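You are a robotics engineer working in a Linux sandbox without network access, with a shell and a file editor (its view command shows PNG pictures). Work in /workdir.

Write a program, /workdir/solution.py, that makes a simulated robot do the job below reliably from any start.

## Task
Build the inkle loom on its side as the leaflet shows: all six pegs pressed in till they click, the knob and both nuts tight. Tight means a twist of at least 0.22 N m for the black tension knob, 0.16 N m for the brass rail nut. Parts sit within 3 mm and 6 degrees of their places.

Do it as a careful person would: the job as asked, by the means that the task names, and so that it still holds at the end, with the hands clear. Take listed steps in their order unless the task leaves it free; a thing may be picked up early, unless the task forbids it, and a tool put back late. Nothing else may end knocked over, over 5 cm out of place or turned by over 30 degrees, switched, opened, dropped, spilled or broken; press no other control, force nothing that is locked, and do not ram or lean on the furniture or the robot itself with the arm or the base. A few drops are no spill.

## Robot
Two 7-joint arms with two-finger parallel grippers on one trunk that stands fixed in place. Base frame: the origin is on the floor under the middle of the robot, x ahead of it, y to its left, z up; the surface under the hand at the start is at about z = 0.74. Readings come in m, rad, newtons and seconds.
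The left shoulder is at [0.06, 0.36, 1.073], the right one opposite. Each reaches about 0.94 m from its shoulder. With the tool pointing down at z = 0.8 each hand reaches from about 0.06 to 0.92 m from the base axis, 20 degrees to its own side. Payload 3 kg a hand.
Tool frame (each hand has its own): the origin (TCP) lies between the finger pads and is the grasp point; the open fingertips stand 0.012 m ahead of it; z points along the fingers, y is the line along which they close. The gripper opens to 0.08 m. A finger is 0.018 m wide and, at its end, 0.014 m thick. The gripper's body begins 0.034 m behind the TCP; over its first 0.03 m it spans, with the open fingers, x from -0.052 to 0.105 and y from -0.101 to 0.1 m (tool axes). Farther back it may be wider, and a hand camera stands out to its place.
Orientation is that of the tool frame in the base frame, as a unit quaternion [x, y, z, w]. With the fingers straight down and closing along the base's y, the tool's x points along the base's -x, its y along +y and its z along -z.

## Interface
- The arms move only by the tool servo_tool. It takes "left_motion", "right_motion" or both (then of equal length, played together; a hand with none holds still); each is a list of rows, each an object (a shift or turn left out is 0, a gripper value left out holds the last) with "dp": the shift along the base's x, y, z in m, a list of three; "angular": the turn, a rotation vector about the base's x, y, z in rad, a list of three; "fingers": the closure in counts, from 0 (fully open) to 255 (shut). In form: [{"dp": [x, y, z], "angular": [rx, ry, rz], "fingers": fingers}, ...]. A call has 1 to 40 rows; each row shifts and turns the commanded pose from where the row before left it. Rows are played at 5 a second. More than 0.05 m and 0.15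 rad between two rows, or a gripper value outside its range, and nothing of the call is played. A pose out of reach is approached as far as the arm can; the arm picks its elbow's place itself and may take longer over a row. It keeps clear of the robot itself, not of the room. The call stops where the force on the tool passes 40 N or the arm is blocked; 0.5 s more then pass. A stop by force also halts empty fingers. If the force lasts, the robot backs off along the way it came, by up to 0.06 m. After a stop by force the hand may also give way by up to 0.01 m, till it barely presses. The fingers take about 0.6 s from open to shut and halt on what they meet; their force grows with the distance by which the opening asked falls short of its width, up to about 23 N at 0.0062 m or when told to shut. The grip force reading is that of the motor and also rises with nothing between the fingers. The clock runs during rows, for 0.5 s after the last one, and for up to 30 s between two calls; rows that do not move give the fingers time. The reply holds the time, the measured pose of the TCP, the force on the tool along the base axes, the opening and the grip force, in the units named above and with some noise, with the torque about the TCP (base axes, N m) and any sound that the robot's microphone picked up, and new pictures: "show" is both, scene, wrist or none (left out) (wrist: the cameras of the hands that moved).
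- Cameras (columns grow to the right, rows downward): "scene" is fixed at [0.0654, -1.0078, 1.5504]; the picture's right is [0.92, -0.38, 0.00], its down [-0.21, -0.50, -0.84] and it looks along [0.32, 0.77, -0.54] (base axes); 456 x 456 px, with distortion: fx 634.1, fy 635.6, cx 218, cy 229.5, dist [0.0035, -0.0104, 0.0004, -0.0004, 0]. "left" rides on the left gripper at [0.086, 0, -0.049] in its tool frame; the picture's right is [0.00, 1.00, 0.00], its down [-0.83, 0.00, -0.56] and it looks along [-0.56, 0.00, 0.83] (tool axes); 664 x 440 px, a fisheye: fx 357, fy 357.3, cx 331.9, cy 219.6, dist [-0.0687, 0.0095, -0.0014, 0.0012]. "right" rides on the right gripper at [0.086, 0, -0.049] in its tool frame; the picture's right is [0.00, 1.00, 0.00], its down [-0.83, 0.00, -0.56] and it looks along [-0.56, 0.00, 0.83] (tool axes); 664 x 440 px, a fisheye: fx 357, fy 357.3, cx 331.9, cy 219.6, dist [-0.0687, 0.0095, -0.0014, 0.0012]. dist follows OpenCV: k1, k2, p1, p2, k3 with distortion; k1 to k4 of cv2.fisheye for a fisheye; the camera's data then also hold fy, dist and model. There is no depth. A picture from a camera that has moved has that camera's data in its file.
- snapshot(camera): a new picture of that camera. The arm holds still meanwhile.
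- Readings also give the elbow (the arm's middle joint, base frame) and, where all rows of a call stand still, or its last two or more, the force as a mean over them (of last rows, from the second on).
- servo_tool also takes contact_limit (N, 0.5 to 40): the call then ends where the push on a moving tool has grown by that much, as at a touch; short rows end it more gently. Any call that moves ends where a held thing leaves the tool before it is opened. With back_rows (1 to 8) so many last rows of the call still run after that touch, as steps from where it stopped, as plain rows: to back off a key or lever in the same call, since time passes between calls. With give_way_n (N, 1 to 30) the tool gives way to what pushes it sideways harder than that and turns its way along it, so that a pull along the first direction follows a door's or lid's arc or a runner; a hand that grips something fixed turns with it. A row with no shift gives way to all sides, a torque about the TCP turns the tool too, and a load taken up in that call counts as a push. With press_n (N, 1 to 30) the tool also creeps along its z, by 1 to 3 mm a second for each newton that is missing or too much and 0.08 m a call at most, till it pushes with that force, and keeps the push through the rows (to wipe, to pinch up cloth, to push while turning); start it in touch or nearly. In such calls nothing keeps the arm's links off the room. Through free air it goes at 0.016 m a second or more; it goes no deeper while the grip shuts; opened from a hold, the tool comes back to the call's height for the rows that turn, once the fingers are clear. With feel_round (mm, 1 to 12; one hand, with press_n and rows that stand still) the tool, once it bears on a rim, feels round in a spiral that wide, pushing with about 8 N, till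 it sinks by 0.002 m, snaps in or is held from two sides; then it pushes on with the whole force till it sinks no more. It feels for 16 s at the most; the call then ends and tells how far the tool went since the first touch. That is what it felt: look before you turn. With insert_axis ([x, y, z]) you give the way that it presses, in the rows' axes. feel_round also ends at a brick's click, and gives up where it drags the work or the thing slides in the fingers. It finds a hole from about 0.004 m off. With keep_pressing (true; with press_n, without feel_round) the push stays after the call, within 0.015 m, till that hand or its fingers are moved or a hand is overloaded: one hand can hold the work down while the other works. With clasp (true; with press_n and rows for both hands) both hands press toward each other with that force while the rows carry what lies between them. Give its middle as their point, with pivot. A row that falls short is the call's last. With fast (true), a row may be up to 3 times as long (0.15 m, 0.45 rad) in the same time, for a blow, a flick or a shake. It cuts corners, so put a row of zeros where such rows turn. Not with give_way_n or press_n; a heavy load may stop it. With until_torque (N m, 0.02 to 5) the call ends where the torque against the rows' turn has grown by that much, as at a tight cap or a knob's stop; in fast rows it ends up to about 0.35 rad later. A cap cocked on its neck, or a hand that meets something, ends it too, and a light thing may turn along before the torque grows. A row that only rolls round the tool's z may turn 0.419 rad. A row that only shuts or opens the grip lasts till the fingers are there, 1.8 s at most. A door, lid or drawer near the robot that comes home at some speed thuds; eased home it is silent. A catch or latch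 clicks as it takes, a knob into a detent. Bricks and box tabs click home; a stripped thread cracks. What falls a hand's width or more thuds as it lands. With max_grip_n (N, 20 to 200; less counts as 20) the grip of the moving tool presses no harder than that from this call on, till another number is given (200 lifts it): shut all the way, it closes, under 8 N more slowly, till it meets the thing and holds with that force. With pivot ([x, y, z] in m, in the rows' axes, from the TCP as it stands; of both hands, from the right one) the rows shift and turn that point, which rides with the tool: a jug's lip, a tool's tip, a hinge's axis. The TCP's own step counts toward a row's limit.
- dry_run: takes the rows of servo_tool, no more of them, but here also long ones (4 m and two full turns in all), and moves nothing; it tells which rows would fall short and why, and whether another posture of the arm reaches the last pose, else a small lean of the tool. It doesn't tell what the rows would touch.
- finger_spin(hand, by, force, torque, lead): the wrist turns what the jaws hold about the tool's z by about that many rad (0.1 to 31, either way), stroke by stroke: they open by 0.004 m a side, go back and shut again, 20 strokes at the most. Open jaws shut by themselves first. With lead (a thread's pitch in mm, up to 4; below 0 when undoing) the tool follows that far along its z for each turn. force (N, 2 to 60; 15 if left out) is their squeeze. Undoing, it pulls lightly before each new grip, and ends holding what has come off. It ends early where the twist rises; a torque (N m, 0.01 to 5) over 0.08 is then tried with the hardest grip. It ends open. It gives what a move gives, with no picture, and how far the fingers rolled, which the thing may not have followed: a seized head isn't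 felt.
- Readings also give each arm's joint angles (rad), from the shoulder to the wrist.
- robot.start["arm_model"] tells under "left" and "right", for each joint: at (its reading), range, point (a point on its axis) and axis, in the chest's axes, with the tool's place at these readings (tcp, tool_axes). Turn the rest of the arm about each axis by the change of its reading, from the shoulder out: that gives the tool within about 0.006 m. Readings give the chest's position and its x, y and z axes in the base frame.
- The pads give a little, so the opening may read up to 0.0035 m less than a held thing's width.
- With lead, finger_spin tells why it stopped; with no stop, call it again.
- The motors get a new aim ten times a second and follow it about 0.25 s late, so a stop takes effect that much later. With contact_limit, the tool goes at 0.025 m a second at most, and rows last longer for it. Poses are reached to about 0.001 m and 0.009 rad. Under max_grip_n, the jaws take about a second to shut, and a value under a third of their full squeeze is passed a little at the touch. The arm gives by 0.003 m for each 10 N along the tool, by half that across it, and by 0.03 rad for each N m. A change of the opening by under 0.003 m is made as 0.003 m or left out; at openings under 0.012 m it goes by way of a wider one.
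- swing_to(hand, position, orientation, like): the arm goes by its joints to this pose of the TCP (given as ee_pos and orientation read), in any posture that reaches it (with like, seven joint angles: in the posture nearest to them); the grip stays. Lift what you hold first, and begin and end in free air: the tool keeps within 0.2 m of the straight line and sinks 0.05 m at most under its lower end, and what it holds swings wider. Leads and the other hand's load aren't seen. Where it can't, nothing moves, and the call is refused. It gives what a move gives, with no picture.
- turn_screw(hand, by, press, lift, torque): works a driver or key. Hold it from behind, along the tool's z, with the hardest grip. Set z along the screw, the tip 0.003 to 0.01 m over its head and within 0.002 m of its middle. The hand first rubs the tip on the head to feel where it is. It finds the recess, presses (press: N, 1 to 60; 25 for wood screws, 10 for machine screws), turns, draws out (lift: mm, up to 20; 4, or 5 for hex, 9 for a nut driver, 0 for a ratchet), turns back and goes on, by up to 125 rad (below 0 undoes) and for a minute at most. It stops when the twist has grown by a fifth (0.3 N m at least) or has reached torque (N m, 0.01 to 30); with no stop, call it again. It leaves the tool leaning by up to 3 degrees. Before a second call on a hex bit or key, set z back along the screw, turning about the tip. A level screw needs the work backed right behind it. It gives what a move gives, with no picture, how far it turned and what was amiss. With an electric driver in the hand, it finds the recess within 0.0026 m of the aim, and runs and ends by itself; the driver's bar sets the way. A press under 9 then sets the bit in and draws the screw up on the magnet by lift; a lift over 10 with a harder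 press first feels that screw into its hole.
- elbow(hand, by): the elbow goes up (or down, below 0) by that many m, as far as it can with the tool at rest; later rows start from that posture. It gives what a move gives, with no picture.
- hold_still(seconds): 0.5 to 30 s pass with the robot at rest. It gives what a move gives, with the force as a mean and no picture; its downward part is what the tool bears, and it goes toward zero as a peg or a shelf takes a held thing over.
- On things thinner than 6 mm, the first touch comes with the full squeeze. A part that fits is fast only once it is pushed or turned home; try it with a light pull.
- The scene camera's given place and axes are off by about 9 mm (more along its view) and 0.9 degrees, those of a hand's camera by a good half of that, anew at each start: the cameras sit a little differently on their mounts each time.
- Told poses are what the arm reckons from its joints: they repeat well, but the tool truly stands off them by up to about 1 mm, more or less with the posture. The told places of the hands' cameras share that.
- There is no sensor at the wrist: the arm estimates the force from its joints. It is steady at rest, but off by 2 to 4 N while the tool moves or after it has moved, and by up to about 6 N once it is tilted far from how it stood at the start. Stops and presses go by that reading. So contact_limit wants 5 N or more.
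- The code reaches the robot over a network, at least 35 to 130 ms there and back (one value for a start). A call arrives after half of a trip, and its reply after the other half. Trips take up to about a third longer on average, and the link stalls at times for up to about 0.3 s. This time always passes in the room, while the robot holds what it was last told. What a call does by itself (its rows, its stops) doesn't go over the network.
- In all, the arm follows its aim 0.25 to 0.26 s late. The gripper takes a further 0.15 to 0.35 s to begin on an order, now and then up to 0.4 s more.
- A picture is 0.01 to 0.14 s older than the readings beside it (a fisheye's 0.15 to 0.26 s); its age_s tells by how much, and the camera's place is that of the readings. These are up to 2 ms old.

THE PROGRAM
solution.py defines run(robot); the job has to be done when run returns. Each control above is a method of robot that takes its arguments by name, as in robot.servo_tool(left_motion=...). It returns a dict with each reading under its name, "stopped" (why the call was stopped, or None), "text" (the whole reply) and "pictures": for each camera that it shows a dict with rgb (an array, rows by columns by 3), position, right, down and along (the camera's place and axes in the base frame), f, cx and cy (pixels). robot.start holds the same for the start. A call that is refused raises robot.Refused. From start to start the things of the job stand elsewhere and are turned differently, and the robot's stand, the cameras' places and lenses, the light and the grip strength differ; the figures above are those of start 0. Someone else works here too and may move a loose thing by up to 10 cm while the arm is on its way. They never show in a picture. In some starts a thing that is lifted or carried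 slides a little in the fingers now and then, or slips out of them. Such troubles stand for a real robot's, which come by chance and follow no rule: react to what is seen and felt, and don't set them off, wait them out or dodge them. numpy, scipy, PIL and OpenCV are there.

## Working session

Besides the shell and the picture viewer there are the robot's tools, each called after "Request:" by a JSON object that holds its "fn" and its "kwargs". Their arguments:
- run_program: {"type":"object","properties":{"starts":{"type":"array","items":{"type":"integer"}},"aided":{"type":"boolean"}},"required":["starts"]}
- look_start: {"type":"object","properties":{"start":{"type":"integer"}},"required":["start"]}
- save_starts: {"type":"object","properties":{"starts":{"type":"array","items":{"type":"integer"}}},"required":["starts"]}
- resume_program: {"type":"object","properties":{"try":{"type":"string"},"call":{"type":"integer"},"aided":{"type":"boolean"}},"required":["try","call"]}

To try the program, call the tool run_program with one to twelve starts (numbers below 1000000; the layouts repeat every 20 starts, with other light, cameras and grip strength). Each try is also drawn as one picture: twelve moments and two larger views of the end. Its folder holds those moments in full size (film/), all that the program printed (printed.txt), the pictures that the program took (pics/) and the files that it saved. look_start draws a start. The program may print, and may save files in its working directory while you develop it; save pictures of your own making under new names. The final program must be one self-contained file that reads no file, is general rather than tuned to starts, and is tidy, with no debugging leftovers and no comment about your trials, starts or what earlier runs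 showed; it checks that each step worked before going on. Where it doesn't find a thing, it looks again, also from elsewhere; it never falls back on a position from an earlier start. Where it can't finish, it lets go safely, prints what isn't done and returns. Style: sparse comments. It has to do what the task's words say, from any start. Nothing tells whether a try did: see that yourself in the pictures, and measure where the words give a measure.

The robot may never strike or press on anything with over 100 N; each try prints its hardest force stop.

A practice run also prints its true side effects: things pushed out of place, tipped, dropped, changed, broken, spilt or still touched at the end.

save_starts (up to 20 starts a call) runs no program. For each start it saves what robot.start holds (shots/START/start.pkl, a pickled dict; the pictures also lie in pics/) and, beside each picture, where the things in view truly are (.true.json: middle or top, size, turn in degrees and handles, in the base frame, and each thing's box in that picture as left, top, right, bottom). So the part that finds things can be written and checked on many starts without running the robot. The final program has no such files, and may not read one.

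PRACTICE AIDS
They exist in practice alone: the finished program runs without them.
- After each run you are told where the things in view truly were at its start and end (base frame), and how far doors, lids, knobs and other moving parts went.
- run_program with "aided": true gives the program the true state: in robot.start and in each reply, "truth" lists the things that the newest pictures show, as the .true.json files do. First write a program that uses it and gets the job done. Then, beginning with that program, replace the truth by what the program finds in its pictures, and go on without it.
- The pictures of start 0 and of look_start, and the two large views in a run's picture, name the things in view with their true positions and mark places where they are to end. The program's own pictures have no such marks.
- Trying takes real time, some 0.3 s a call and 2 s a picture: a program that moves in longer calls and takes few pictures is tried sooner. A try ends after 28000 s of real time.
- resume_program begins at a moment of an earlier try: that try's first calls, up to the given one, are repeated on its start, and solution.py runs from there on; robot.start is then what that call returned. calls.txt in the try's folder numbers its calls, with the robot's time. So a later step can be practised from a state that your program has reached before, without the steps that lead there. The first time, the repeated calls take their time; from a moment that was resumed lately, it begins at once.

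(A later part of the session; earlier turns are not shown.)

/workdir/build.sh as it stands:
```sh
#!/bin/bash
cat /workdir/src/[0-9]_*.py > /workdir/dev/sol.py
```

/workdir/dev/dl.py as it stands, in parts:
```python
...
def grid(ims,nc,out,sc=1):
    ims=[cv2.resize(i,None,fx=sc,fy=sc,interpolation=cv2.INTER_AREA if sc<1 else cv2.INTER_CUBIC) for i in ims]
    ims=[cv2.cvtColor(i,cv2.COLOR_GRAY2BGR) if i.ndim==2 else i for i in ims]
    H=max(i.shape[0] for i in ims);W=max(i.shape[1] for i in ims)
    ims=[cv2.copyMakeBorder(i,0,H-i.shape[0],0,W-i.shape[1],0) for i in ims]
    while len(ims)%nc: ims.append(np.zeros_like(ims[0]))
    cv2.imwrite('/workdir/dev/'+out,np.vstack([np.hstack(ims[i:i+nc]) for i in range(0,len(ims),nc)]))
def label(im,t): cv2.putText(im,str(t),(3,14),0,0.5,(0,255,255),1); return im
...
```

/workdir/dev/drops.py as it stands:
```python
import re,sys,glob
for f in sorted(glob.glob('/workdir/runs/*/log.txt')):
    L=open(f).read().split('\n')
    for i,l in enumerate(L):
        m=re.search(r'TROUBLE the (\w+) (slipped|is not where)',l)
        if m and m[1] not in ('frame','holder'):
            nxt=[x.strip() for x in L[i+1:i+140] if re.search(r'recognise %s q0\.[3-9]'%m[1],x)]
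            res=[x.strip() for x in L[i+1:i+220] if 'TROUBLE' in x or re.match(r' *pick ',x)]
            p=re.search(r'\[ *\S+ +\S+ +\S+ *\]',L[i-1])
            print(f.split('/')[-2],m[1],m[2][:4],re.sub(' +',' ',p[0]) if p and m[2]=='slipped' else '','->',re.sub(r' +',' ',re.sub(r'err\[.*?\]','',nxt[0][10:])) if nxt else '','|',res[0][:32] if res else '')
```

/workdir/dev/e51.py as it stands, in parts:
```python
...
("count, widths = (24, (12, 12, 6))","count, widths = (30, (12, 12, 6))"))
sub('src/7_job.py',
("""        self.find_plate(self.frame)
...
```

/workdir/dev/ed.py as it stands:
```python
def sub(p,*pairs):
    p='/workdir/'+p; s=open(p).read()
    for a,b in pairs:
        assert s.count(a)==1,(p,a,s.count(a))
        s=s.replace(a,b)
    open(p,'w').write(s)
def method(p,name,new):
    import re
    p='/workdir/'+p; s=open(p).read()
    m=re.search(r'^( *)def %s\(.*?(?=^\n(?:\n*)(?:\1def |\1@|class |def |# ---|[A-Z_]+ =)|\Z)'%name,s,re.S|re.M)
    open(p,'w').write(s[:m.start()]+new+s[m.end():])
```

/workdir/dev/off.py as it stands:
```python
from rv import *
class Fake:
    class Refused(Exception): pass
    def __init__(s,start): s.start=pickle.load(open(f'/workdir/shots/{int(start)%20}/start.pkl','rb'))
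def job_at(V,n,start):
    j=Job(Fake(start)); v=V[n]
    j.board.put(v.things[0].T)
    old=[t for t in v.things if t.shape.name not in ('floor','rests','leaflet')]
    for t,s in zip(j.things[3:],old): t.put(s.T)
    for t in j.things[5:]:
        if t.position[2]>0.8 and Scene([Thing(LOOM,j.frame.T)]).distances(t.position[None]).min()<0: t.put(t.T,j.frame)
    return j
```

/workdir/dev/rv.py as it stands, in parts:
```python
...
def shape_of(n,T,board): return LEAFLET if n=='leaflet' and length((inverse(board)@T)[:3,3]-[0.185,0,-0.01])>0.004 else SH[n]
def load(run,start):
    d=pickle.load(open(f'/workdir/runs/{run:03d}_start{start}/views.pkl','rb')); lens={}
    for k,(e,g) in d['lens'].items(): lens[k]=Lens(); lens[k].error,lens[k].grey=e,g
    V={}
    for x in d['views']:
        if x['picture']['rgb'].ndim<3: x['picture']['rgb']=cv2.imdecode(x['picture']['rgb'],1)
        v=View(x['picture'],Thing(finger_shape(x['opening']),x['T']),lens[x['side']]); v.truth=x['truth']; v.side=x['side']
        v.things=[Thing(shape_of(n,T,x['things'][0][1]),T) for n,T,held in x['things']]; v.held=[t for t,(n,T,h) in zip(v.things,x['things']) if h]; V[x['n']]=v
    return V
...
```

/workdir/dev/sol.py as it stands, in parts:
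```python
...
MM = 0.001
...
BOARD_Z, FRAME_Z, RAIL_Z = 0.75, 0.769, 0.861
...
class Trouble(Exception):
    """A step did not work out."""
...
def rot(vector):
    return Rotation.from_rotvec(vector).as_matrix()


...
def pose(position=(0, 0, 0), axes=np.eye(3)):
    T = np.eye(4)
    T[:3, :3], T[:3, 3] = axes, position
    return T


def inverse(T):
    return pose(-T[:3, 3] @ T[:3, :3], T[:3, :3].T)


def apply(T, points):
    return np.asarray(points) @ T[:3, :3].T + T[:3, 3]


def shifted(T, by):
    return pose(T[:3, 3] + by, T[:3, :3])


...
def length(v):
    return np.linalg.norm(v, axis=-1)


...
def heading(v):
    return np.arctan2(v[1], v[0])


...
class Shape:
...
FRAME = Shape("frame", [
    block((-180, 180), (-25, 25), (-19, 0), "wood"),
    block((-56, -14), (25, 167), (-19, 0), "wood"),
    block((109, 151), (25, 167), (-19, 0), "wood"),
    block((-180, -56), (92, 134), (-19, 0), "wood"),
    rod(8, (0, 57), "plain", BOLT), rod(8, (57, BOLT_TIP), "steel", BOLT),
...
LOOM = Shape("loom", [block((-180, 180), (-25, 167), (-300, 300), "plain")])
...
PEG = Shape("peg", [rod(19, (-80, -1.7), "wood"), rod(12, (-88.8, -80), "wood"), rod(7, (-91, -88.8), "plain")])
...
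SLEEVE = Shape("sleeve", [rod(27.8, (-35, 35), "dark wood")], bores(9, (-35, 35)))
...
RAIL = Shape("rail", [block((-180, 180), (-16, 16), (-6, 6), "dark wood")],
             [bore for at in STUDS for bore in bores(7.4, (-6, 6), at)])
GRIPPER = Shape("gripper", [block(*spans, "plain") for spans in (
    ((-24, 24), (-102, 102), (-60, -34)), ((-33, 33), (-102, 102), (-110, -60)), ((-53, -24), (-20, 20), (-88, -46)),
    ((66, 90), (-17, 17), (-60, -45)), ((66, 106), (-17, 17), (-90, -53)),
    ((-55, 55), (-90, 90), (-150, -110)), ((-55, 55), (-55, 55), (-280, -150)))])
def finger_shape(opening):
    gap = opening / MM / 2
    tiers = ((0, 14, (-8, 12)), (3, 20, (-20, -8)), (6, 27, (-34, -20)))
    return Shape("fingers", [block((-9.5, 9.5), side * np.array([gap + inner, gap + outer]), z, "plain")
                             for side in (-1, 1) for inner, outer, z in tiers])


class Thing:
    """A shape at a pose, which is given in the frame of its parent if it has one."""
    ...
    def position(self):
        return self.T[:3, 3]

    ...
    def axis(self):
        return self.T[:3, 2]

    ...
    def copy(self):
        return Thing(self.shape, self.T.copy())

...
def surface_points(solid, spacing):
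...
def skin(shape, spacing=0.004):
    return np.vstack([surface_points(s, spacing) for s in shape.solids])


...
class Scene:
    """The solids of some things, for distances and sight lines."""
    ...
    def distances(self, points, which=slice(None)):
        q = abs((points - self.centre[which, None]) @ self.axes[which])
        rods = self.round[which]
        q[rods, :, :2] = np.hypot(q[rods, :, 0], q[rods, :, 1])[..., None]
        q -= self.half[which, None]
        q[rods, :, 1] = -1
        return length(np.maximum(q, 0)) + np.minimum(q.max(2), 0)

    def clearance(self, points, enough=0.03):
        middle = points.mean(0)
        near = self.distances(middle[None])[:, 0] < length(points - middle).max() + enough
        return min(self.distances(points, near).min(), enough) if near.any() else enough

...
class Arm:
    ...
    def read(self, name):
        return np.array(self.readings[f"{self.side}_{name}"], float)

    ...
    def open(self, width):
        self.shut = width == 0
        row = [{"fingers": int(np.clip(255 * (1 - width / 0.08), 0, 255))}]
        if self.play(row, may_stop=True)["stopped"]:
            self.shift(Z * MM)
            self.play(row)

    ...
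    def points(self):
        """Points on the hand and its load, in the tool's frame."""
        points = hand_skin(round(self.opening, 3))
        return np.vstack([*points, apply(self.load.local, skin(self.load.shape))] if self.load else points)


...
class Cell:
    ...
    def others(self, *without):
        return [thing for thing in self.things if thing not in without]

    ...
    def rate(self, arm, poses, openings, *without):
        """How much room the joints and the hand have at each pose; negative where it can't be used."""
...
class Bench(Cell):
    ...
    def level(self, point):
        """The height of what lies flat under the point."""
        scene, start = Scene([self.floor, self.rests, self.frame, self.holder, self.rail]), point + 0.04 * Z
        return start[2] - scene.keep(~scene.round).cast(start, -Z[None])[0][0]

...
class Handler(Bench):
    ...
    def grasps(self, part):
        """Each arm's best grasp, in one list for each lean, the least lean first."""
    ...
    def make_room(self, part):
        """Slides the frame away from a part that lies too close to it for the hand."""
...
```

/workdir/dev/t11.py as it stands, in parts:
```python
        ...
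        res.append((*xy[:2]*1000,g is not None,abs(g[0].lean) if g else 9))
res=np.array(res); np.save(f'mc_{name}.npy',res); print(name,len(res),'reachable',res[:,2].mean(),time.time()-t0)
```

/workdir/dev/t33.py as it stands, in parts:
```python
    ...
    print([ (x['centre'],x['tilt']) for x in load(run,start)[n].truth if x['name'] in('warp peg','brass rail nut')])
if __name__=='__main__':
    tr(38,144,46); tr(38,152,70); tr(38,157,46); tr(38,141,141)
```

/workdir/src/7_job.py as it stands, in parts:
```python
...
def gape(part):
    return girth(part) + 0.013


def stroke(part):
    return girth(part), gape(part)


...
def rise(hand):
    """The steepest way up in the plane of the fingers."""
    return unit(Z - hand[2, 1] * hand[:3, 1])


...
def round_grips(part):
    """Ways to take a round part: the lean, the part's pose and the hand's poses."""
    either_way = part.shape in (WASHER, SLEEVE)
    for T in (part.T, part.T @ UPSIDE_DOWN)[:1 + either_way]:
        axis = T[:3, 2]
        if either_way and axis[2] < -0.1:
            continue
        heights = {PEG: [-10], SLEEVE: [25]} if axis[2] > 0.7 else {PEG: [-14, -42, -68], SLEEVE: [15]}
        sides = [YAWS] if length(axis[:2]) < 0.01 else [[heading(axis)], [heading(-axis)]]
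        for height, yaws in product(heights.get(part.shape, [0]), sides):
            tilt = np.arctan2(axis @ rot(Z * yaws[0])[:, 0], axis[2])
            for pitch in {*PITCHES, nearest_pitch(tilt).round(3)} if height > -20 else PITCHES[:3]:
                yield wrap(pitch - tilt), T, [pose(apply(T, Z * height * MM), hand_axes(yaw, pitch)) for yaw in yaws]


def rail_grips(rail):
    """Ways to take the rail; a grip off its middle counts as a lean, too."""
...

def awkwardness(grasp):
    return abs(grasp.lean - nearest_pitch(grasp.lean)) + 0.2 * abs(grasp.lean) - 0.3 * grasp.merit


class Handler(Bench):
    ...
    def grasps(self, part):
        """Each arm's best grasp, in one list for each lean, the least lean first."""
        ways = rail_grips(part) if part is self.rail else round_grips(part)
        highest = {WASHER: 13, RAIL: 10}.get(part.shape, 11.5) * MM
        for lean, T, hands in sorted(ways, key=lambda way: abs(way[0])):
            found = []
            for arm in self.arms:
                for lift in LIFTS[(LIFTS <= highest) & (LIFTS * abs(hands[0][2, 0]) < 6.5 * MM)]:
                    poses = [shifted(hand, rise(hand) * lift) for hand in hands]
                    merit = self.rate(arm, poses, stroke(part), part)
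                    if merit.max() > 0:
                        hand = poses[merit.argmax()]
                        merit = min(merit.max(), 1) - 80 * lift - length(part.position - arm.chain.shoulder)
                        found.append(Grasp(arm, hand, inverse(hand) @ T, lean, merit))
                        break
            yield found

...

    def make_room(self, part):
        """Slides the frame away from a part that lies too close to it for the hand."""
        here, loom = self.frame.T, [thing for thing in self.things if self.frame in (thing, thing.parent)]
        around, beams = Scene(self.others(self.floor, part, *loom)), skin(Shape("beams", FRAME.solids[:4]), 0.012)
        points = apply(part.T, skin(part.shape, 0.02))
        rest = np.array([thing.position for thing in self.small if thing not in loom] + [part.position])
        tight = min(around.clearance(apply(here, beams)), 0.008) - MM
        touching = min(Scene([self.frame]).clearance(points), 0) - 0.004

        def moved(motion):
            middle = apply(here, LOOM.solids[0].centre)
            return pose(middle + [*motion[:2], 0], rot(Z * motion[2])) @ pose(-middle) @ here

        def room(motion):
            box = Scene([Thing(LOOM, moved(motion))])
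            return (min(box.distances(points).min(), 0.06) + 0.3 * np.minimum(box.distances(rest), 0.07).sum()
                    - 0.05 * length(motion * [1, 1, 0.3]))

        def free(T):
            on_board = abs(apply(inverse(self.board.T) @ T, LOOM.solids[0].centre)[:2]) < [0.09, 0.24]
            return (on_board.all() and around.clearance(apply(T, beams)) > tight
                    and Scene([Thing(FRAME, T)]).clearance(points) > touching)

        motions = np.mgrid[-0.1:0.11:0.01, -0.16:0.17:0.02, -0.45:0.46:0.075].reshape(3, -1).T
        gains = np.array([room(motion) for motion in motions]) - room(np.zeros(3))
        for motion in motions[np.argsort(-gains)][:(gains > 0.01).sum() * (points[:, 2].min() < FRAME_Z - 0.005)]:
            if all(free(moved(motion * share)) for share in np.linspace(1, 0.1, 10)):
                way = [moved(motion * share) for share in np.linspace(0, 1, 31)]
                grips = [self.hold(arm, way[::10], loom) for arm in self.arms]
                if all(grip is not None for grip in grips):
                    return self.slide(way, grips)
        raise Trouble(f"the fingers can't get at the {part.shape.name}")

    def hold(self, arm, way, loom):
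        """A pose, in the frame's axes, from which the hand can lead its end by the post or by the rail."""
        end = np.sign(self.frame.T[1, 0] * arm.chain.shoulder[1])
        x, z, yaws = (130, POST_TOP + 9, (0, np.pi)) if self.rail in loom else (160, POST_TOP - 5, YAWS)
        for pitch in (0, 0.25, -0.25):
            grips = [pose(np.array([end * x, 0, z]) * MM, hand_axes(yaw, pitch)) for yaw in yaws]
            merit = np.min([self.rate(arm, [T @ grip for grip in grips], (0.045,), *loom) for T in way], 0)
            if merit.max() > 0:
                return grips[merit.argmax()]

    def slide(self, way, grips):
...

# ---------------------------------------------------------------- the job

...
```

View /workdir/dev/a.png

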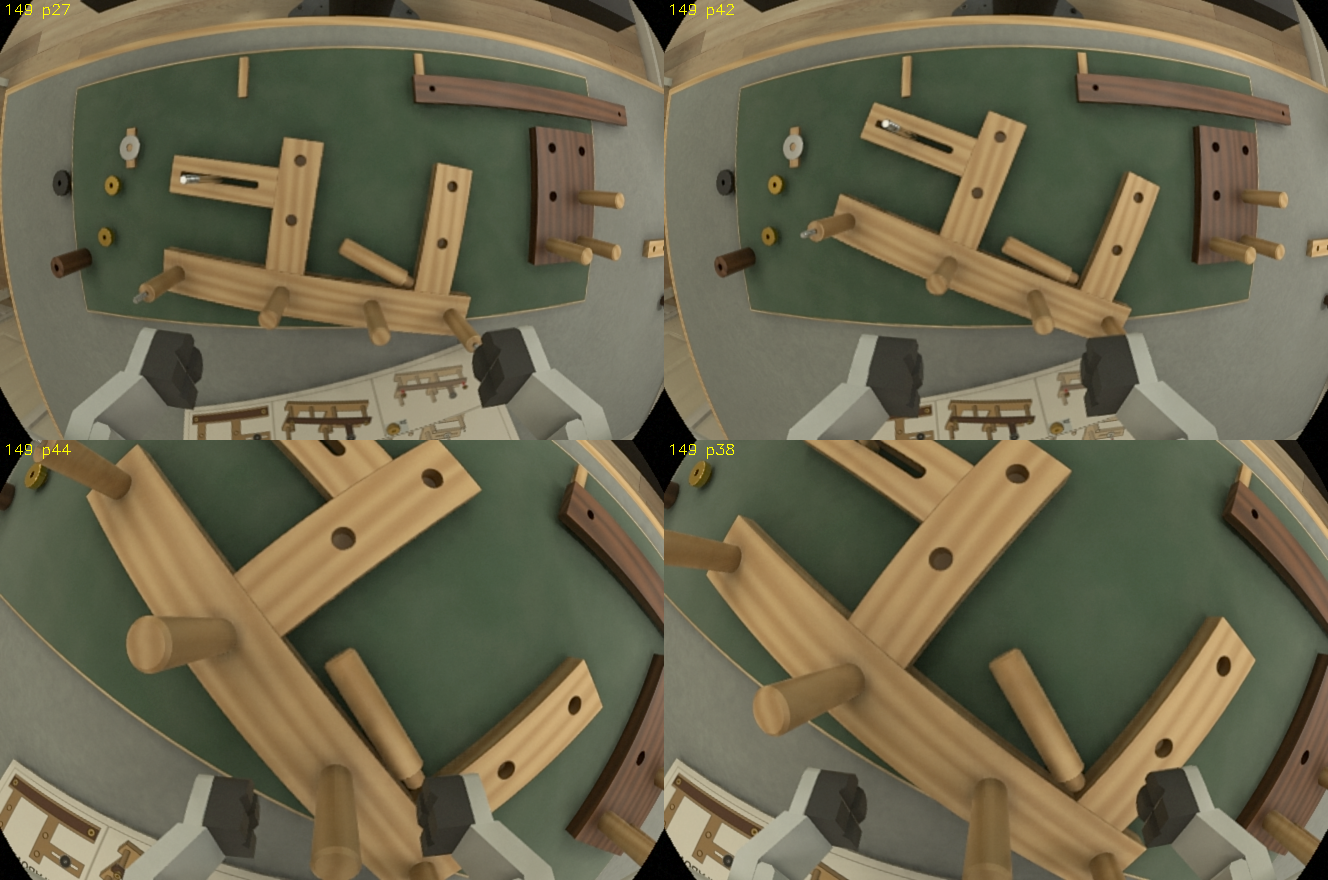

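```bash
cd /workdir/dev; cat > mk_fall.py <<'EOF'
# scenes with a fallen part near the frame
from off import *
import re,glob,os
rng=np.random.RandomState(1); out=[]
for d in sorted(glob.glob('/workdir/runs/032_start*')+glob.glob('/workdir/runs/037_start*')+glob.glob('/workdir/runs/038_start*')):
    start=int(d.split('start')[1]); L=open(d+'/log.txt').read()
    D=pickle.load(open(d+'/views.pkl','rb')); TH={x['n']:x['things'] for x in D['views']}; del D
    for m in re.finditer(r'^ engage (\w+) \((-?\d+), (-?\d+)\) \[#\d+ p(\d+)',L,re.M):
        n=int(m[4])+1
        if n in TH and any(h for _,_,h in TH[n]): out.append(dict(start=start,things=TH[n],seat=(int(m[2]),int(m[3]))))
print(len(out)); pickle.dump(out,open('/workdir/data/fall.pkl','wb'))
EOF
python mk_fall.py
cat > t37.py <<'EOF'
from off import *
from multiprocessing import Pool
import time
np.set_printoptions(precision=3,suppress=True,linewidth=200)
D=pickle.load(open('/workdir/data/fall.pkl','rb'))
def scene(k,name):
    rng=np.random.RandomState(k); C=[d for d in D if [n for n,T,h in d['things'] if h]==[name]]; d=C[rng.randint(len(C))]
    j=Job(Fake(d['start'])); j.board.put(d['things'][0][1]); n,T,_=d['things'][2]; j.leaflet.put(T).shape=shape_of(n,T,d['things'][0][1])
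    for t,(n,T,h) in zip(j.things[3:],d['things'][3:]):
        t.put(T)
        if h: part=t
        elif t is not j.frame and t.position[2]>0.765 and Scene([Thing(LOOM,j.frame.T)]).distances(t.position[None]).min()<0 and t is not j.holder: t.put(t.T,j.frame)
        elif n=='peg' and t.position[2]>0.8: t.put(t.T,j.holder)
    sc=Scene(j.others(part,j.floor)); sk=skin(part.shape)
    while True:
        c=apply(j.frame.T,np.array([rng.uniform(-220,220),rng.uniform(-60,200),0])*MM); yaw=rng.uniform(0,6.3)
        axes=rot(Z*yaw)@rot(Y*np.pi/2) if name in('peg','sleeve') else rot(Y*np.pi*rng.randint(2)*(name!='washer'))
        if name=='peg' and rng.rand()<0.4: axes=rot(Z*(heading(j.frame.T[:3,0])+rng.randint(4)*np.pi/2+rng.normal(0,0.05)))@rot(Y*np.pi/2)
        part.put(pose(c+axes[:,2]*0.0455*(name=='peg'),axes)); lv=j.level(c)
        part.put(shifted(part.T,Z*(lv-part.bottom+0.0001)))
        if lv>0.745 and sc.clearance(apply(part.T,sk))>0: return j,part,d,lv
def one(a):
    k,name=a; j,part,d,lv=scene(k,name); t0=time.time(); res=[]
    j.slide=lambda way,grips: j.frame.put(way[-1])
    where=(apply(inverse(j.frame.T)@part.T,part.shape.solids[0].centre)*1000).round(); ok=False
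    for count in (1,2,3,4,6,9):
        j.margin=MARGIN*0.8**count
        try:
            for _ in range(4):
                if any(j.grasps(part)) if not hasattr(j,'reachable') else j.reachable(part): ok=True; break
                j.make_room(part); res.append('slide')
        except Trouble: res.append('x')
        if ok: break
    return k,ok,res,where,round(np.degrees(heading(inverse(j.frame.T)[:3,:3]@part.axis))),sum(p.parent is j.frame for p in j.pegs),time.time()-t0
if __name__=='__main__':
    cv2.setNumThreads(1); name=sys.argv[1]; ks=range(int(sys.argv[2])) if len(sys.argv)==3 else map(int,sys.argv[2:])
    R=Pool(2).map(one,[(k,name) for k in ks],1)
    for r in R:
        if not r[1]: print(r[0],''.join(x[0] for x in r[2]),r[3],r[4],'pegs',r[5],'%.0fs'%r[6])
    print(name,len(R),'direct',sum(r[1] and not r[2] for r in R),'later',sum(r[1] and bool(r[2]) for r in R),'failed',sum(not r[1] for r in R))
EOF
export OMP_NUM_THREADS=1 OPENBLAS_NUM_THREADS=1; time python t37.py peg 100
```

```text
351
3 sxxxxxx [-32. -55. -10.] 179 pegs 4 31s
4 xxxxxx [180. -12.  10.] 39 pegs 2 28s
7 xxxxxx [-121.   18.   10.] -102 pegs 1 28s
10 sxxxxxx [ 32. -54. -11.] -179 pegs 3 30s
26 xxxxxx [-25.  42.  10.] 150 pegs 5 32s
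33 sxxxxxx [ 83. 119. -10.] 99 pegs 2 44s
39 sssxxxxxx [ 41.  47. -10.] 180 pegs 5 48s
58 sxxxxxx [-94. -51. -10.] 179 pegs 5 38s
60 xxxxxx [-134.   21.   10.] -41 pegs 5 35s
63 sxxxxxx [199.  30. -10.] 98 pegs 2 42s
77 xxxxxx [ 63. 131. -11.] -89 pegs 5 46s
81 sxxxxxx [-171.  -53.  -10.] -177 pegs 1 36s
84 sxxxxxx [-102.   49.  -10.] -5 pegs 2 47s
85 sxxxxxx [175.  83. -10.] 99 pegs 4 49s
88 sxxxxxx [ 94. 122. -10.] -93 pegs 2 56s
89 xxxxxx [-54. 115.  10.] -167 pegs 3 37s
peg 100 direct 68 later 16 failed 16
real	7m23.806s
user	14m33.443s
sys	0m6.757s
```

```bash
cd /workdir/dev; cat > t38.py <<'EOF'
from t37 import *
def draw(j,part,k,ghost=None):
    im=np.full((330,500,3),255,np.uint8)
    def px(p): return np.int32(np.stack([250-p[:,1]*480,330-(p[:,0]-0.22)*480],1))
    for t in [j.board,j.rests,j.leaflet]+([ghost] if ghost else [])+j.things[3:]+[part]:
        for s in t.shape.solids:
            P=apply(t.T,surface_points(s,0.02))
            if t is j.leaflet: P=P[P[:,2]<0.87]
            col=(0,0,255) if t is part else (200,255,200) if t is j.board else (220,220,220) if t is ghost else (0,0,0) if P[:,2].max()>0.8 and t is not j.leaflet else (120,170,210)
            cv2.fillConvexPoly(im,cv2.convexHull(px(P)),col)
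    return label(im,str(k))
if __name__=='__main__':
    ims=[]
    for k in map(int,sys.argv[2:]):
        j,part,d,lv=scene(k,sys.argv[1]); j.slide=lambda way,grips: j.frame.put(way[-1]); g=j.frame.copy()
        for _ in range(3):
            try: j.make_room(part)
            except Trouble: break
        ims.append(draw(j,part,k,g))
    grid(ims,4,'a.png',0.8)
EOF
time python t38.py peg 3 4 7 10 26 33 39 58 60 63 77 81 84 85 88 89; python drops.py | grep -v "^03[8]" | awk '{print $2,$3}' | sort | uniq -c
```

```text
     14 knob is
      7 knob slip
      4 nut is
     14 nut slip
      3 peg is
      6 peg slip
      4 rail slip
      2 sleeve slip
      5 washer slip
real	0m26.506s
user	0m26.582s
sys	0m0.104s
```

View /workdir/dev/a.png

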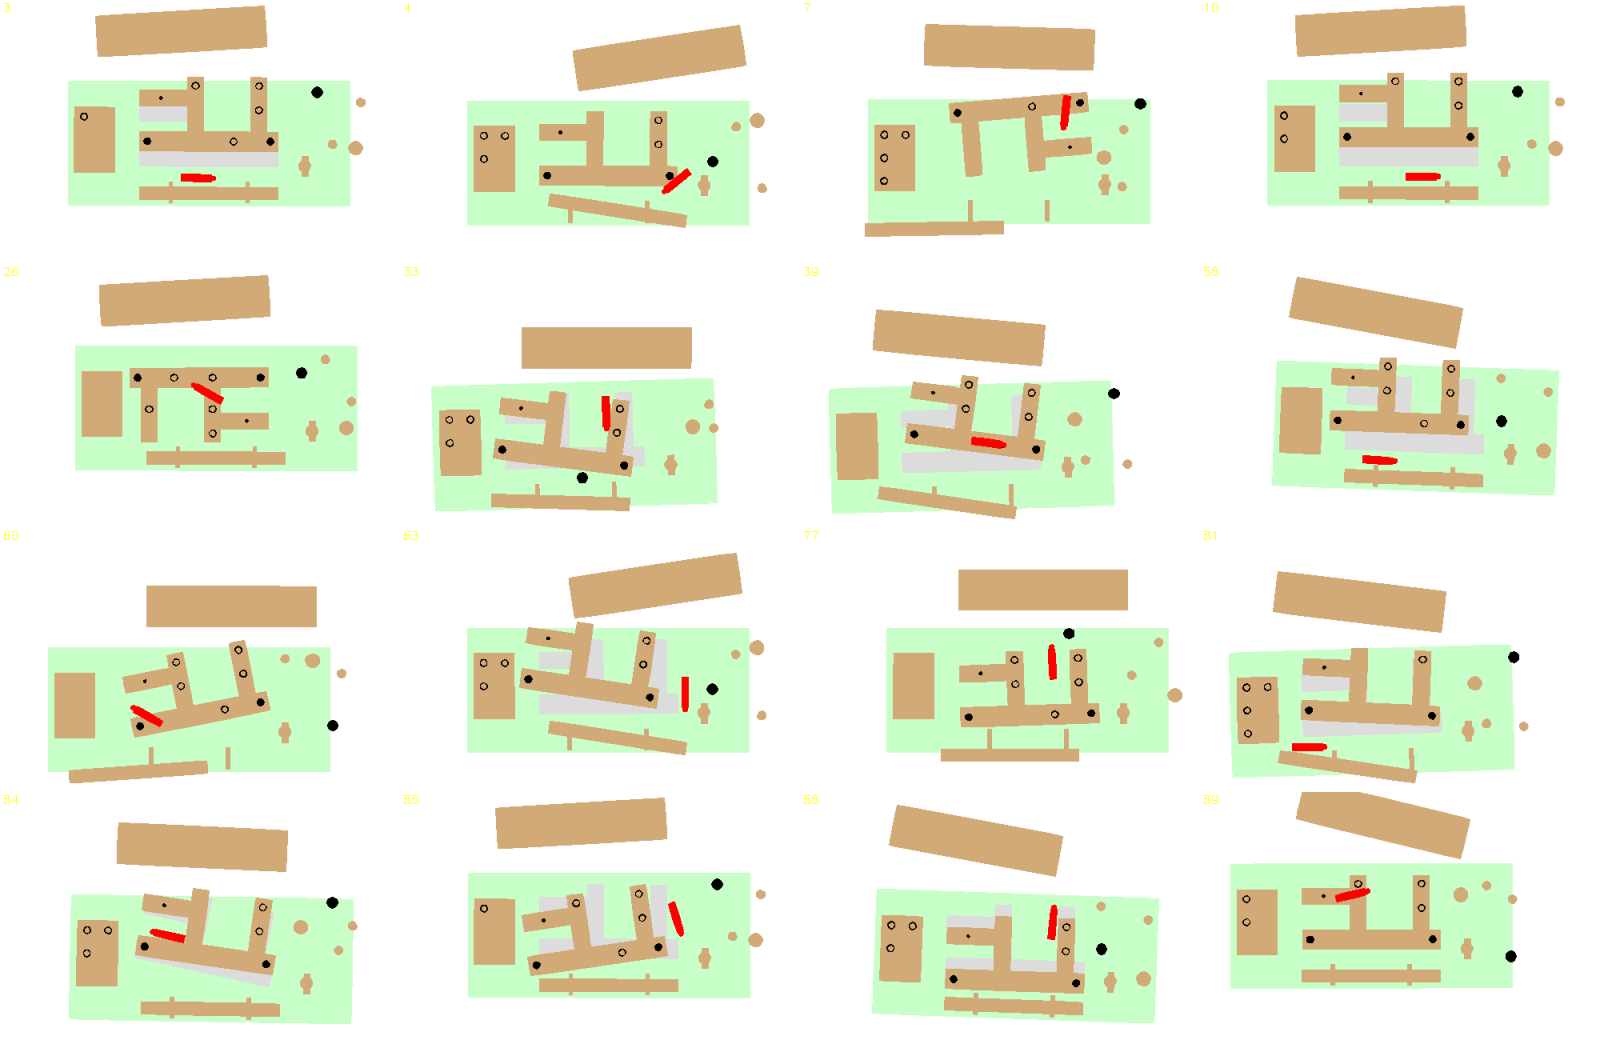

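```bash
cd /workdir/dev; python drops.py | grep -v "^03[8]" | grep slip | cut -c1-130; export OMP_NUM_THREADS=1 OPENBLAS_NUM_THREADS=1; time python t37.py nut 40
```

```text
< truncated: earlier output is in /tmp/bash_jobs.1000/f7e2ba11a8de/stdout >
 right yaw2.36 pitch-0.5
020_start3 nut slip [ 429.9 -256.1 918.9] -> nut q0.80 [ 433.4 -237. 761.2] tilt 0.0/0 | pick nut left yaw0.00 pitch0.00 
021_start16 sleeve slip [ 584.8 -337.9 843.7] -> sleeve q0.73 [ 584.5 -340.6 784.8] tilt 0.0/0 | pick sleeve right yaw0.00 pitch0
021_start16 nut slip [ 637.3 -365.1 908.9] -> nut q0.81 [ 627. -362. 762.6] tilt 56.4/57 | pick nut right yaw-0.11 pitch-0.
022_start15 rail slip [287.8 102.2 791.4] ->  | pick rail right yaw1.53 pitch-0.
023_start12 sleeve slip [ 572.8 -263.8 959.8] -> sleeve q0.69 [ 599.6 -305.6 784.3] tilt 0.0/0 | pick sleeve right yaw0.26 pitch0
023_start12 nut slip [ 419.4 -318.4 796.7] -> nut q0.73 [ 419.2 -316.6 761.4] tilt 0.0/0 | pick nut right yaw-2.88 pitch0.0
023_start12 nut slip [ 419.3 -316.1 788.8] -> nut q0.73 [ 420.3 -315.3 761.4] tilt 0.0/0 | pick nut right yaw-2.88 pitch0.0
023_start12 nut slip [ 497.1 -276.3 910.9] ->  | 
023_start3 washer slip [502.5 204.6 873.1] ->  | TROUBLE the washer is not in sig
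025_start12 nut slip [ 581.5 -185.5 910.3] -> nut q0.75 [ 574.9 -239.9 760.8] tilt 0.0/0 | TROUBLE the fingers can't get at
025_start15 peg slip [546.2 97.8 979.7] -> peg q0.54 [647.4 192.8 748.6] tilt 101.8/102 | pick peg left yaw-2.36 pitch-0.0
025_start27 knob slip [ 486.2 -183. 795.9] -> knob q0.56 [ 485.9 -183.5 761.2] tilt 0.0/0 | pick knob right yaw-1.05 pitch0.
025_start3 nut slip [ 397.7 -223.6 789.6] -> nut q0.78 [ 397.5 -223.8 761. ] tilt 0.0/0 | pick nut right yaw-0.79 pitch0.0
025_start3 nut slip [ 479.6 -158.6 804.2] -> nut q0.72 [ 465.7 -149.5 754.6] tilt 180.0/180 | pick nut right yaw2.09 pitch-0.4
027_start12 washer slip [ 522.1 -179.8 825.2] ->  | pick sleeve right yaw0.00 pitch0
027_start12 nut slip [ 504.6 -274.1 910.3] -> nut q0.76 [ 456. -296. 760.9] tilt 0.0/0 | pick nut right yaw-1.31 pitch0.0
027_start15 rail slip [285.7 61.3 900.8] ->  | pick rail right yaw1.54 pitch-0.
027_start27 washer slip [504.6 191.8 827.4] ->  | pick sleeve right yaw0.00 pitch0
027_start9 knob slip [ 376.4 -486.1 870. ] -> knob q0.51 [ 368.7 -485.9 751.2] tilt 0.0/0 | pick knob right yaw2.09 pitch-0.
029_start1008 washer slip [ 363.9 -224.3 779.8] -> washer q0.55 [ 369.3 -233.4 758. ] tilt 23.2/23 | TROUBLE the fingers can't get
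029_start1012 knob slip [ 493.7 -272.8 858.8] -> knob q0.51 [ 492.9 -269.1 760.6] tilt 0.0/0 | pick knob right yaw1.57 pitch0.0
029_start1017 rail slip [415.3 -47.6 907.3] ->  | TROUBLE the fingers can't get at
031_start108 peg slip [473.6 158. 983.3] -> peg q0.51 [473.3 113.5 759.5] tilt 90.0/90 | pick peg right yaw0.79 pitch0.00
031_start108 peg slip [589. -89.3 989.3] -> peg q0.41 [588.7 -91.1 757.9] tilt 90.0/90 | pick peg left yaw3.14 pitch-0.01
031_start108 peg slip [625.3 -97.3 775.2] -> peg q0.36 [468.6 159.2 764. ] tilt 90.0/90 | pick peg right yaw-0.08 pitch0.0
031_start108 peg slip [ 484.8 -200. 914.1] -> peg q0.64 [ 452.8 -219.8 760.8] tilt 100.1/90 | pick peg left yaw-2.89 pitch0.78
032_start113 knob slip [ 600.5 -221. 998.4] -> knob q0.57 [ 709.7 -194.3 748.6] tilt 158.9/154 | pick knob right yaw-0.02 pitch-0
032_start113 knob slip [ 656.2 -314.6 869.7] -> knob q0.45 [ 673. -371. 755.1] tilt 180.0/180 | pick knob right yaw1.31 pitch-0.
032_start113 nut slip [ 642.8 -417.6 804.4] -> nut q0.73 [ 638.5 -411.1 751.3] tilt 0.0/0 | pick nut right yaw1.57 pitch0.00
032_start114 washer slip [662.9 100.6 854.1] ->  | pick sleeve right yaw0.00 pitch0
032_start123 knob slip [ 500.8 -197.6 906.4] -> knob q0.59 [ 506.4 -209. 761.2] tilt 0.0/0 | pick knob right yaw0.52 pitch0.0
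032_start123 nut slip [ 384.3 -335.4 781.1] -> nut q0.67 [ 384.6 -337. 744.8] tilt 180.0/180 | pick nut right yaw3.14 pitch-0.5
037_start125 knob slip [ 552.8 -402. 874.9] -> knob q0.60 [ 556.1 -402.3 761.9] tilt 0.0/0 | pick knob right yaw2.09 pitch0.0
037_start136 peg slip [ 638. -115.3 990.2] -> peg q0.35 [ 771. -590.8 772.2] tilt 81.4/90 | TROUBLE the peg is not in sight 
037_start142 rail slip [267.7 150.2 793.6] ->  | pick rail right yaw1.57 pitch0.0
Still running in the background as job /tmp/bash_jobs.1000/f7e2ba11a8de (pid 11895).
```

```bash
tail -12 /tmp/bash_jobs.1000/f7e2ba11a8de/stdout; cat /tmp/bash_jobs.1000/f7e2ba11a8de/stderr
```

```text
9 sxxxxxx [  1.  69. -15.] 135 pegs 6 101s
10 sxxxxxx [-89.  69.  -8.] -13 pegs 6 83s
19 xxxxxx [-31.  47.  12.] -27 pegs 6 98s
21 xxxxxx [132. 117.   5.] 167 pegs 6 71s
22 sxxxxxx [ 89. 130. -15.] 73 pegs 6 68s
25 sxxxxxx [ 86.  53. -15.] -168 pegs 6 108s
26 xxxxxx [94. 17.  5.] 73 pegs 6 84s
28 xxxxxx [-145.   15.    5.] 102 pegs 6 54s
29 xxxxxx [132.  30.   5.] 155 pegs 6 80s
35 xxxxxx [-22. 116.  12.] -13 pegs 6 75s
36 xxxxxx [135.  34.   5.] 170 pegs 6 71s
nut 40 direct 16 later 11 failed 13

real	10m13.913s
user	18m6.982s
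sys	2m12.117s
```

```bash
cd /workdir/dev; cat > e54.py <<'EOF'
from ed import *
sub('src/7_job.py',
("{PEG: [-14, -42, -68], SLEEVE: [15]}","{PEG: [-14, -28, -42, -56, -70], SLEEVE: [15]}"),
("""def awkwardness(grasp):""","""def grips(part):
    return sorted(rail_grips(part) if part.shape is RAIL else round_grips(part), key=lambda way: abs(way[0]))


def awkwardness(grasp):"""),
("""        ways = rail_grips(part) if part is self.rail else round_grips(part)
""",""),
("for lean, T, hands in sorted(ways, key=lambda way: abs(way[0])):","for lean, T, hands in grips(part):"),
("""                grips = [self.hold(arm, way[::10], loom) for arm in self.arms]
                if all(grip is not None for grip in grips):
                    return self.slide(way, grips)
""","""                holds = [self.hold(arm, way[::10], loom) for arm in self.arms]
                if all(hold is not None for hold in holds):
                    return self.slide(way, holds)
"""),
("""        touching = min(Scene([self.frame]).clearance(points), 0) - 0.004
""","""        touching = min(Scene([self.frame]).clearance(points), 0) - 0.004
        hands = np.array([shifted(hand, rise(hand) * 0.01) for _, _, hands in grips(part) for hand in hands])
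        usable = np.max([self.rate(arm, hands, stroke(part), part, *loom) for arm in self.arms], 0) > 0
        hull = np.vstack([skin(finger_shape(gape(part)), 0.015), skin(GRIPPER, 0.018)])
        hulls, standing = [apply(hand, hull[hull[:, 2] > -0.115]) for hand in hands[usable][:48:2]], Scene(loom)
"""),
("""            box = Scene([Thing(LOOM, moved(motion))])
            return (min(box.distances(points).min(), 0.06) + 0.3 * np.minimum(box.distances(rest), 0.07).sum()
                    - 0.05 * length(motion * [1, 1, 0.3]))
""","""            back, box = here @ inverse(moved(motion)), Scene([Thing(LOOM, moved(motion))])
            spare = max([standing.clearance(apply(back, hull), 0.02) for hull in hulls], default=-1)
            return spare + 0.1 * np.minimum(box.distances(rest), 0.07).sum() - 0.02 * length(motion * [1, 1, 0.3]), spare
"""),
("""        gains = np.array([room(motion) for motion in motions]) - room(np.zeros(3))
        for motion in motions[np.argsort(-gains)][:(gains > 0.01).sum() * (points[:, 2].min() < FRAME_Z - 0.005)]:
""","""        on_board = points[:, 2].min() < FRAME_Z - 0.005
        ranked = [(*room(motion), motion) for motion in motions if on_board and free(moved(motion))]
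        for _, spare, motion in sorted(ranked, key=lambda r: -r[0]):
            if spare < 0.005 or length(motion) < 0.005: continue
"""))
s=open('/workdir/src/7_job.py').read()
a=s.index("    def hold(self"); b=s.index("# ---------------------------------------------------------------- the job")
s=s[:a]+s[a:b].replace('grips','holds').replace('grip','hold')+s[b:]
open('/workdir/src/7_job.py','w').write(s)
EOF
python e54.py; ../build.sh; sed -i 's/for count in (1,2,3,4,6,9):/for count in (1,5):/' t37.py;  export OMP_NUM_THREADS=1 OPENBLAS_NUM_THREADS=1; time python t37.py peg 3 4 7 10 26 33 39 58 60 63 77 81 84 85 88 89;  time python t37.py nut 9 10 22 25
```

```text
3 xx [-32. -55. -10.] 179 pegs 4 16s
4 xx [180. -12.  10.] 39 pegs 2 14s
10 xx [ 32. -54. -11.] -179 pegs 3 17s
26 xx [-25.  42.  10.] 150 pegs 5 17s
58 xx [-94. -51. -10.] 179 pegs 5 18s
60 xx [-134.   21.   10.] -41 pegs 5 15s
77 xx [ 63. 131. -11.] -89 pegs 5 29s
81 xx [-171.  -53.  -10.] 179 pegs 1 17s
89 xx [-54. 115.  10.] -167 pegs 3 15s
peg 16 direct 1 later 6 failed 9
10 xx [-89.  69.  -8.] -13 pegs 6 50s
25 xx [ 86.  53. -15.] -168 pegs 6 40s
nut 4 direct 0 later 2 failed 2
real	2m11.170s
user	4m10.215s
sys	0m8.360s

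real	1m30.064s
user	2m27.504s
sys	0m14.459s
```

```bash
cd /workdir/dev; cat > e55.py <<'EOF'
from ed import *
method('src/7_job.py','make_room','''    def make_room(self, part):
        """Slides the frame away from a part that lies too close to it for the hand."""
        here, loom = self.frame.T, [thing for thing in self.things if self.frame in (thing, thing.parent)]
        around, beams = Scene(self.others(self.floor, part, *loom)), skin(Shape("beams", FRAME.solids[:4]), 0.012)
        points = apply(part.T, skin(part.shape, 0.02))
        loose = np.array([thing.position for thing in self.small if thing not in loom] + [part.position])
        tight = min(around.clearance(apply(here, beams)), 0.008) - MM
        touching = min(Scene([self.frame]).clearance(points), 0) - 0.004
        hands = np.array([shifted(hand, rise(hand) * 0.01) for _, _, hands in grips(part) for hand in hands])
        usable = np.max([self.rate(arm, hands, stroke(part), part, *loom) for arm in self.arms], 0) > 0
        hull = np.vstack([skin(finger_shape(gape(part)), 0.015), skin(GRIPPER, 0.018)])
        hulls, built = [apply(hand, hull[hull[:, 2] > -0.115]) for hand in hands[usable][:48:2]], Scene(loom)

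        def moved(motion):
            middle = apply(here, LOOM.solids[0].centre)
            return pose(middle + [*motion[:2], 0], rot(Z * motion[2])) @ pose(-middle) @ here

        def free(T):
            on_board = abs(apply(inverse(self.board.T) @ T, LOOM.solids[0].centre)[:2]) < [0.09, 0.24]
            return (on_board.all() and around.clearance(apply(T, beams)) > tight
                    and Scene([Thing(FRAME, T)]).clearance(points) > touching)

        def spare(T):
            return max([built.clearance(apply(here @ inverse(T), hull), 0.02) for hull in hulls], default=0)

        def cost(motion):
            room = np.minimum(Scene([Thing(LOOM, moved(motion))]).distances(loose), 0.07).sum()
            return 0.02 * length(motion * [1, 1, 0.3]) - 0.1 * room - spare(moved(motion))

        least = max(spare(here) + 3 * MM, 5 * MM) if part.bottom < FRAME_Z - 5 * MM else np.inf
        motions = np.mgrid[-0.1:0.11:0.01, -0.16:0.17:0.02, -0.45:0.46:0.075].reshape(3, -1).T
        for motion in sorted([m for m in motions if free(moved(m)) and spare(moved(m)) > least], key=cost):
            way = [moved(motion * share) for share in np.linspace(0, 1, 31)]
            if all(free(T) for T in way[3::3]):
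                holds = [self.hold(arm, way[::10], loom) for arm in self.arms]
                if all(hold is not None for hold in holds):
                    return self.slide(way, holds)
        raise Trouble(f"the fingers can't get at the {part.shape.name}")
''')
s=open('/workdir/src/7_job.py').read()
s=s.replace("[T @ hold for hold in holds], (0.045,)","[T @ hold for hold in holds], (0.045,)").replace("    def hold(self, arm, way, loom):","    def handhold(self, arm, way, loom):").replace("self.hold(arm","self.handhold(arm")
open('/workdir/src/7_job.py','w').write(s)
EOF
python e55.py; ../build.sh; sed -n '/def handhold/,/^# ---/p' ../src/7_job.py; grep -n "make_room" ../runs/0[23]*/log.txt | cut -c1-80
```

```text
    def handhold(self, arm, way, loom):
        """A pose, in the frame's axes, from which the hand can lead its end by the post or by the rail."""
        end = np.sign(self.frame.T[1, 0] * arm.chain.shoulder[1])
        x, z, yaws = (130, POST_TOP + 9, (0, np.pi)) if self.rail in loom else (160, POST_TOP - 5, YAWS)
        for pitch in (0, 0.25, -0.25):
            holds = [pose(np.array([end * x, 0, z]) * MM, hand_axes(yaw, pitch)) for yaw in yaws]
            merit = np.min([self.rate(arm, [T @ hold for hold in holds], (0.045,), *loom) for T in way], 0)
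            if merit.max() > 0:
                return holds[merit.argmax()]

    def slide(self, way, holds):
        for arm, hold in zip(self.arms, holds):
            arm.open(0.045)
            (self.travel if arm is self.left else self.cross)(arm, shifted(self.frame.T @ hold, Z * 0.04))
            self.sight(self.frame, self.snap(arm))
            arm.creep(self.frame.T @ hold)
            arm.settle(self.frame.T @ hold)
        for arm in self.arms:
            arm.open(0)
        rows = {arm.side + "_motion": arm.rows([T @ inverse(way[0]) @ arm.T for T in way[1:]]) for arm in self.arms}
        self.left.call("servo_tool", contact_limit=25, **rows)
        self.frame.put(min(way, key=lambda T: length((T @ holds[0] - self.left.T)[:3, 3])))
        for arm in self.arms:
            arm.open(0.045)
        self.find_plate(self.frame)


# ---------------------------------------------------------------- the job
../runs/026_start16/log.txt:31:make_room nut [#75 p13 t75]
../runs/026_start16/log.txt:75:make_room nut [#116 p16 t136]
../runs/026_start2/log.txt:31:make_room nut [#75 p13 t76]
../runs/026_start2/log.txt:72:make_room nut [#113 p16 t139]
../runs/026_start27/log.txt:31:make_room nut [#75 p13 t80]
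../runs/026_start27/log.txt:72:make_room nut [#113 p16 t135]
../runs/029_start1008/log.txt:238:  make_room washer [#473 p42 t560]
../runs/029_start1017/log.txt:310:  make_room rail [#642 p71 t920]
../runs/029_start1017/log.txt:326:  make_room rail [#687 p76 t991]
../runs/031_start108/log.txt:243:  make_room peg [#506 p60 t567]
../runs/031_start108/log.txt:568:  make_room peg [#1285 p165 t1601]
../runs/038_start141/log.txt:257:  make_room peg [#497 p57 t567]
../runs/038_start147/log.txt:229:  make_room washer [#457 p49 t538]
../runs/038_start147/log.txt:247:  make_room washer [#517 p55 t636]
../runs/038_start147/log.txt:413:  make_room rail [#859 p98 t1237]
../runs/038_start149/log.txt:144:  make_room peg [#300 p39 t343]
../runs/038_start149/log.txt:160:  make_room peg [#351 p45 t430]
../runs/038_start149/log.txt:197:  make_room peg [#418 p55 t522]
../runs/038_start149/log.txt:233:  make_room peg [#480 p65 t608]
../runs/038_start152/log.txt:141:  make_room peg [#285 p38 t342]
../runs/038_start156/log.txt:258:  make_room sleeve [#574 p59 t633]
```

```bash
cd /workdir/dev; cat > t39.py <<'EOF'
from off import *
from multiprocessing import Pool
import time
np.set_printoptions(precision=3,suppress=True,linewidth=200)
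def one(a):
    run,start,n,name=a
    D=pickle.load(open(f'/workdir/runs/{run:03d}_start{start}/views.pkl','rb')); TH=[x['things'] for x in D['views'] if x['n']==n+1][0]; del D
    j=Job(Fake(start)); j.board.put(TH[0][1]); nm,T,_=TH[2]; j.leaflet.put(T).shape=shape_of(nm,T,TH[0][1])
    for t,(nm,T,h) in zip(j.things[3:],TH[3:]):
        t.put(T)
        if t not in (j.frame,j.holder) and t.position[2]>0.765 and t.axis[2]>0.99 and Scene([Thing(LOOM,j.frame.T)]).distances(t.position[None]).min()<0: t.put(t.T,j.frame)
    P=[t for t in j.things if t.shape.name==name and t.parent is None]; part=min(P,key=lambda t:t.position[2]); out=[a,'direct',sum(map(len,j.grasps(part)))]
    def slide(way,holds): out.append(((apply(way[-1],LOOM.solids[0].centre)-apply(way[0],LOOM.solids[0].centre))[:2],round(heading(way[-1][:3,0])-heading(way[0][:3,0]),2))); j.frame.put(way[-1])
    j.slide=slide; t0=time.time()
    for _ in range(2):
        try: j.make_room(part)
        except Trouble: out.append('x'); break
        out.append(sum(map(len,j.grasps(part))))
        if out[-1]: break
    return out+[round(time.time()-t0)]
if __name__=='__main__':
    for r in Pool(2).map(one,[(29,1017,71,'rail'),(31,108,60,'peg'),(31,108,165,'peg'),(38,141,57,'peg'),(38,147,49,'washer'),(38,147,55,'washer'),(38,147,98,'rail'),(38,149,39,'peg'),(38,152,38,'peg'),(38,156,59,'sleeve')],1): print(*r)
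EOF
export OMP_NUM_THREADS=1 OPENBLAS_NUM_THREADS=1; time python t39.py
```

```text
(29, 1017, 71, 'rail') direct 0 (array([0.04, 0.04]), np.float64(0.15)) 8 10
(31, 108, 60, 'peg') direct 0 (array([-0.01, -0.02]), np.float64(-0.23)) 4 9
(31, 108, 165, 'peg') direct 0 (array([ 0.05, -0.08]), np.float64(0.38)) 10 11
(38, 141, 57, 'peg') direct 0 (array([ 0.04, -0.04]), np.float64(0.07)) 6 11
(38, 147, 49, 'washer') direct 0 x 3
(38, 147, 55, 'washer') direct 0 x 2
(38, 147, 98, 'rail') direct 0 (array([0.08, 0.06]), np.float64(0.15)) 50 12
(38, 149, 39, 'peg') direct 0 x 3
(38, 152, 38, 'peg') direct 0 (array([0. , 0.1]), np.float64(-0.07)) 6 13
(38, 156, 59, 'sleeve') direct 0 (array([0.01, 0.06]), np.float64(0.15)) 14 8
real	1m23.625s
user	2m44.803s
sys	0m0.287s
```

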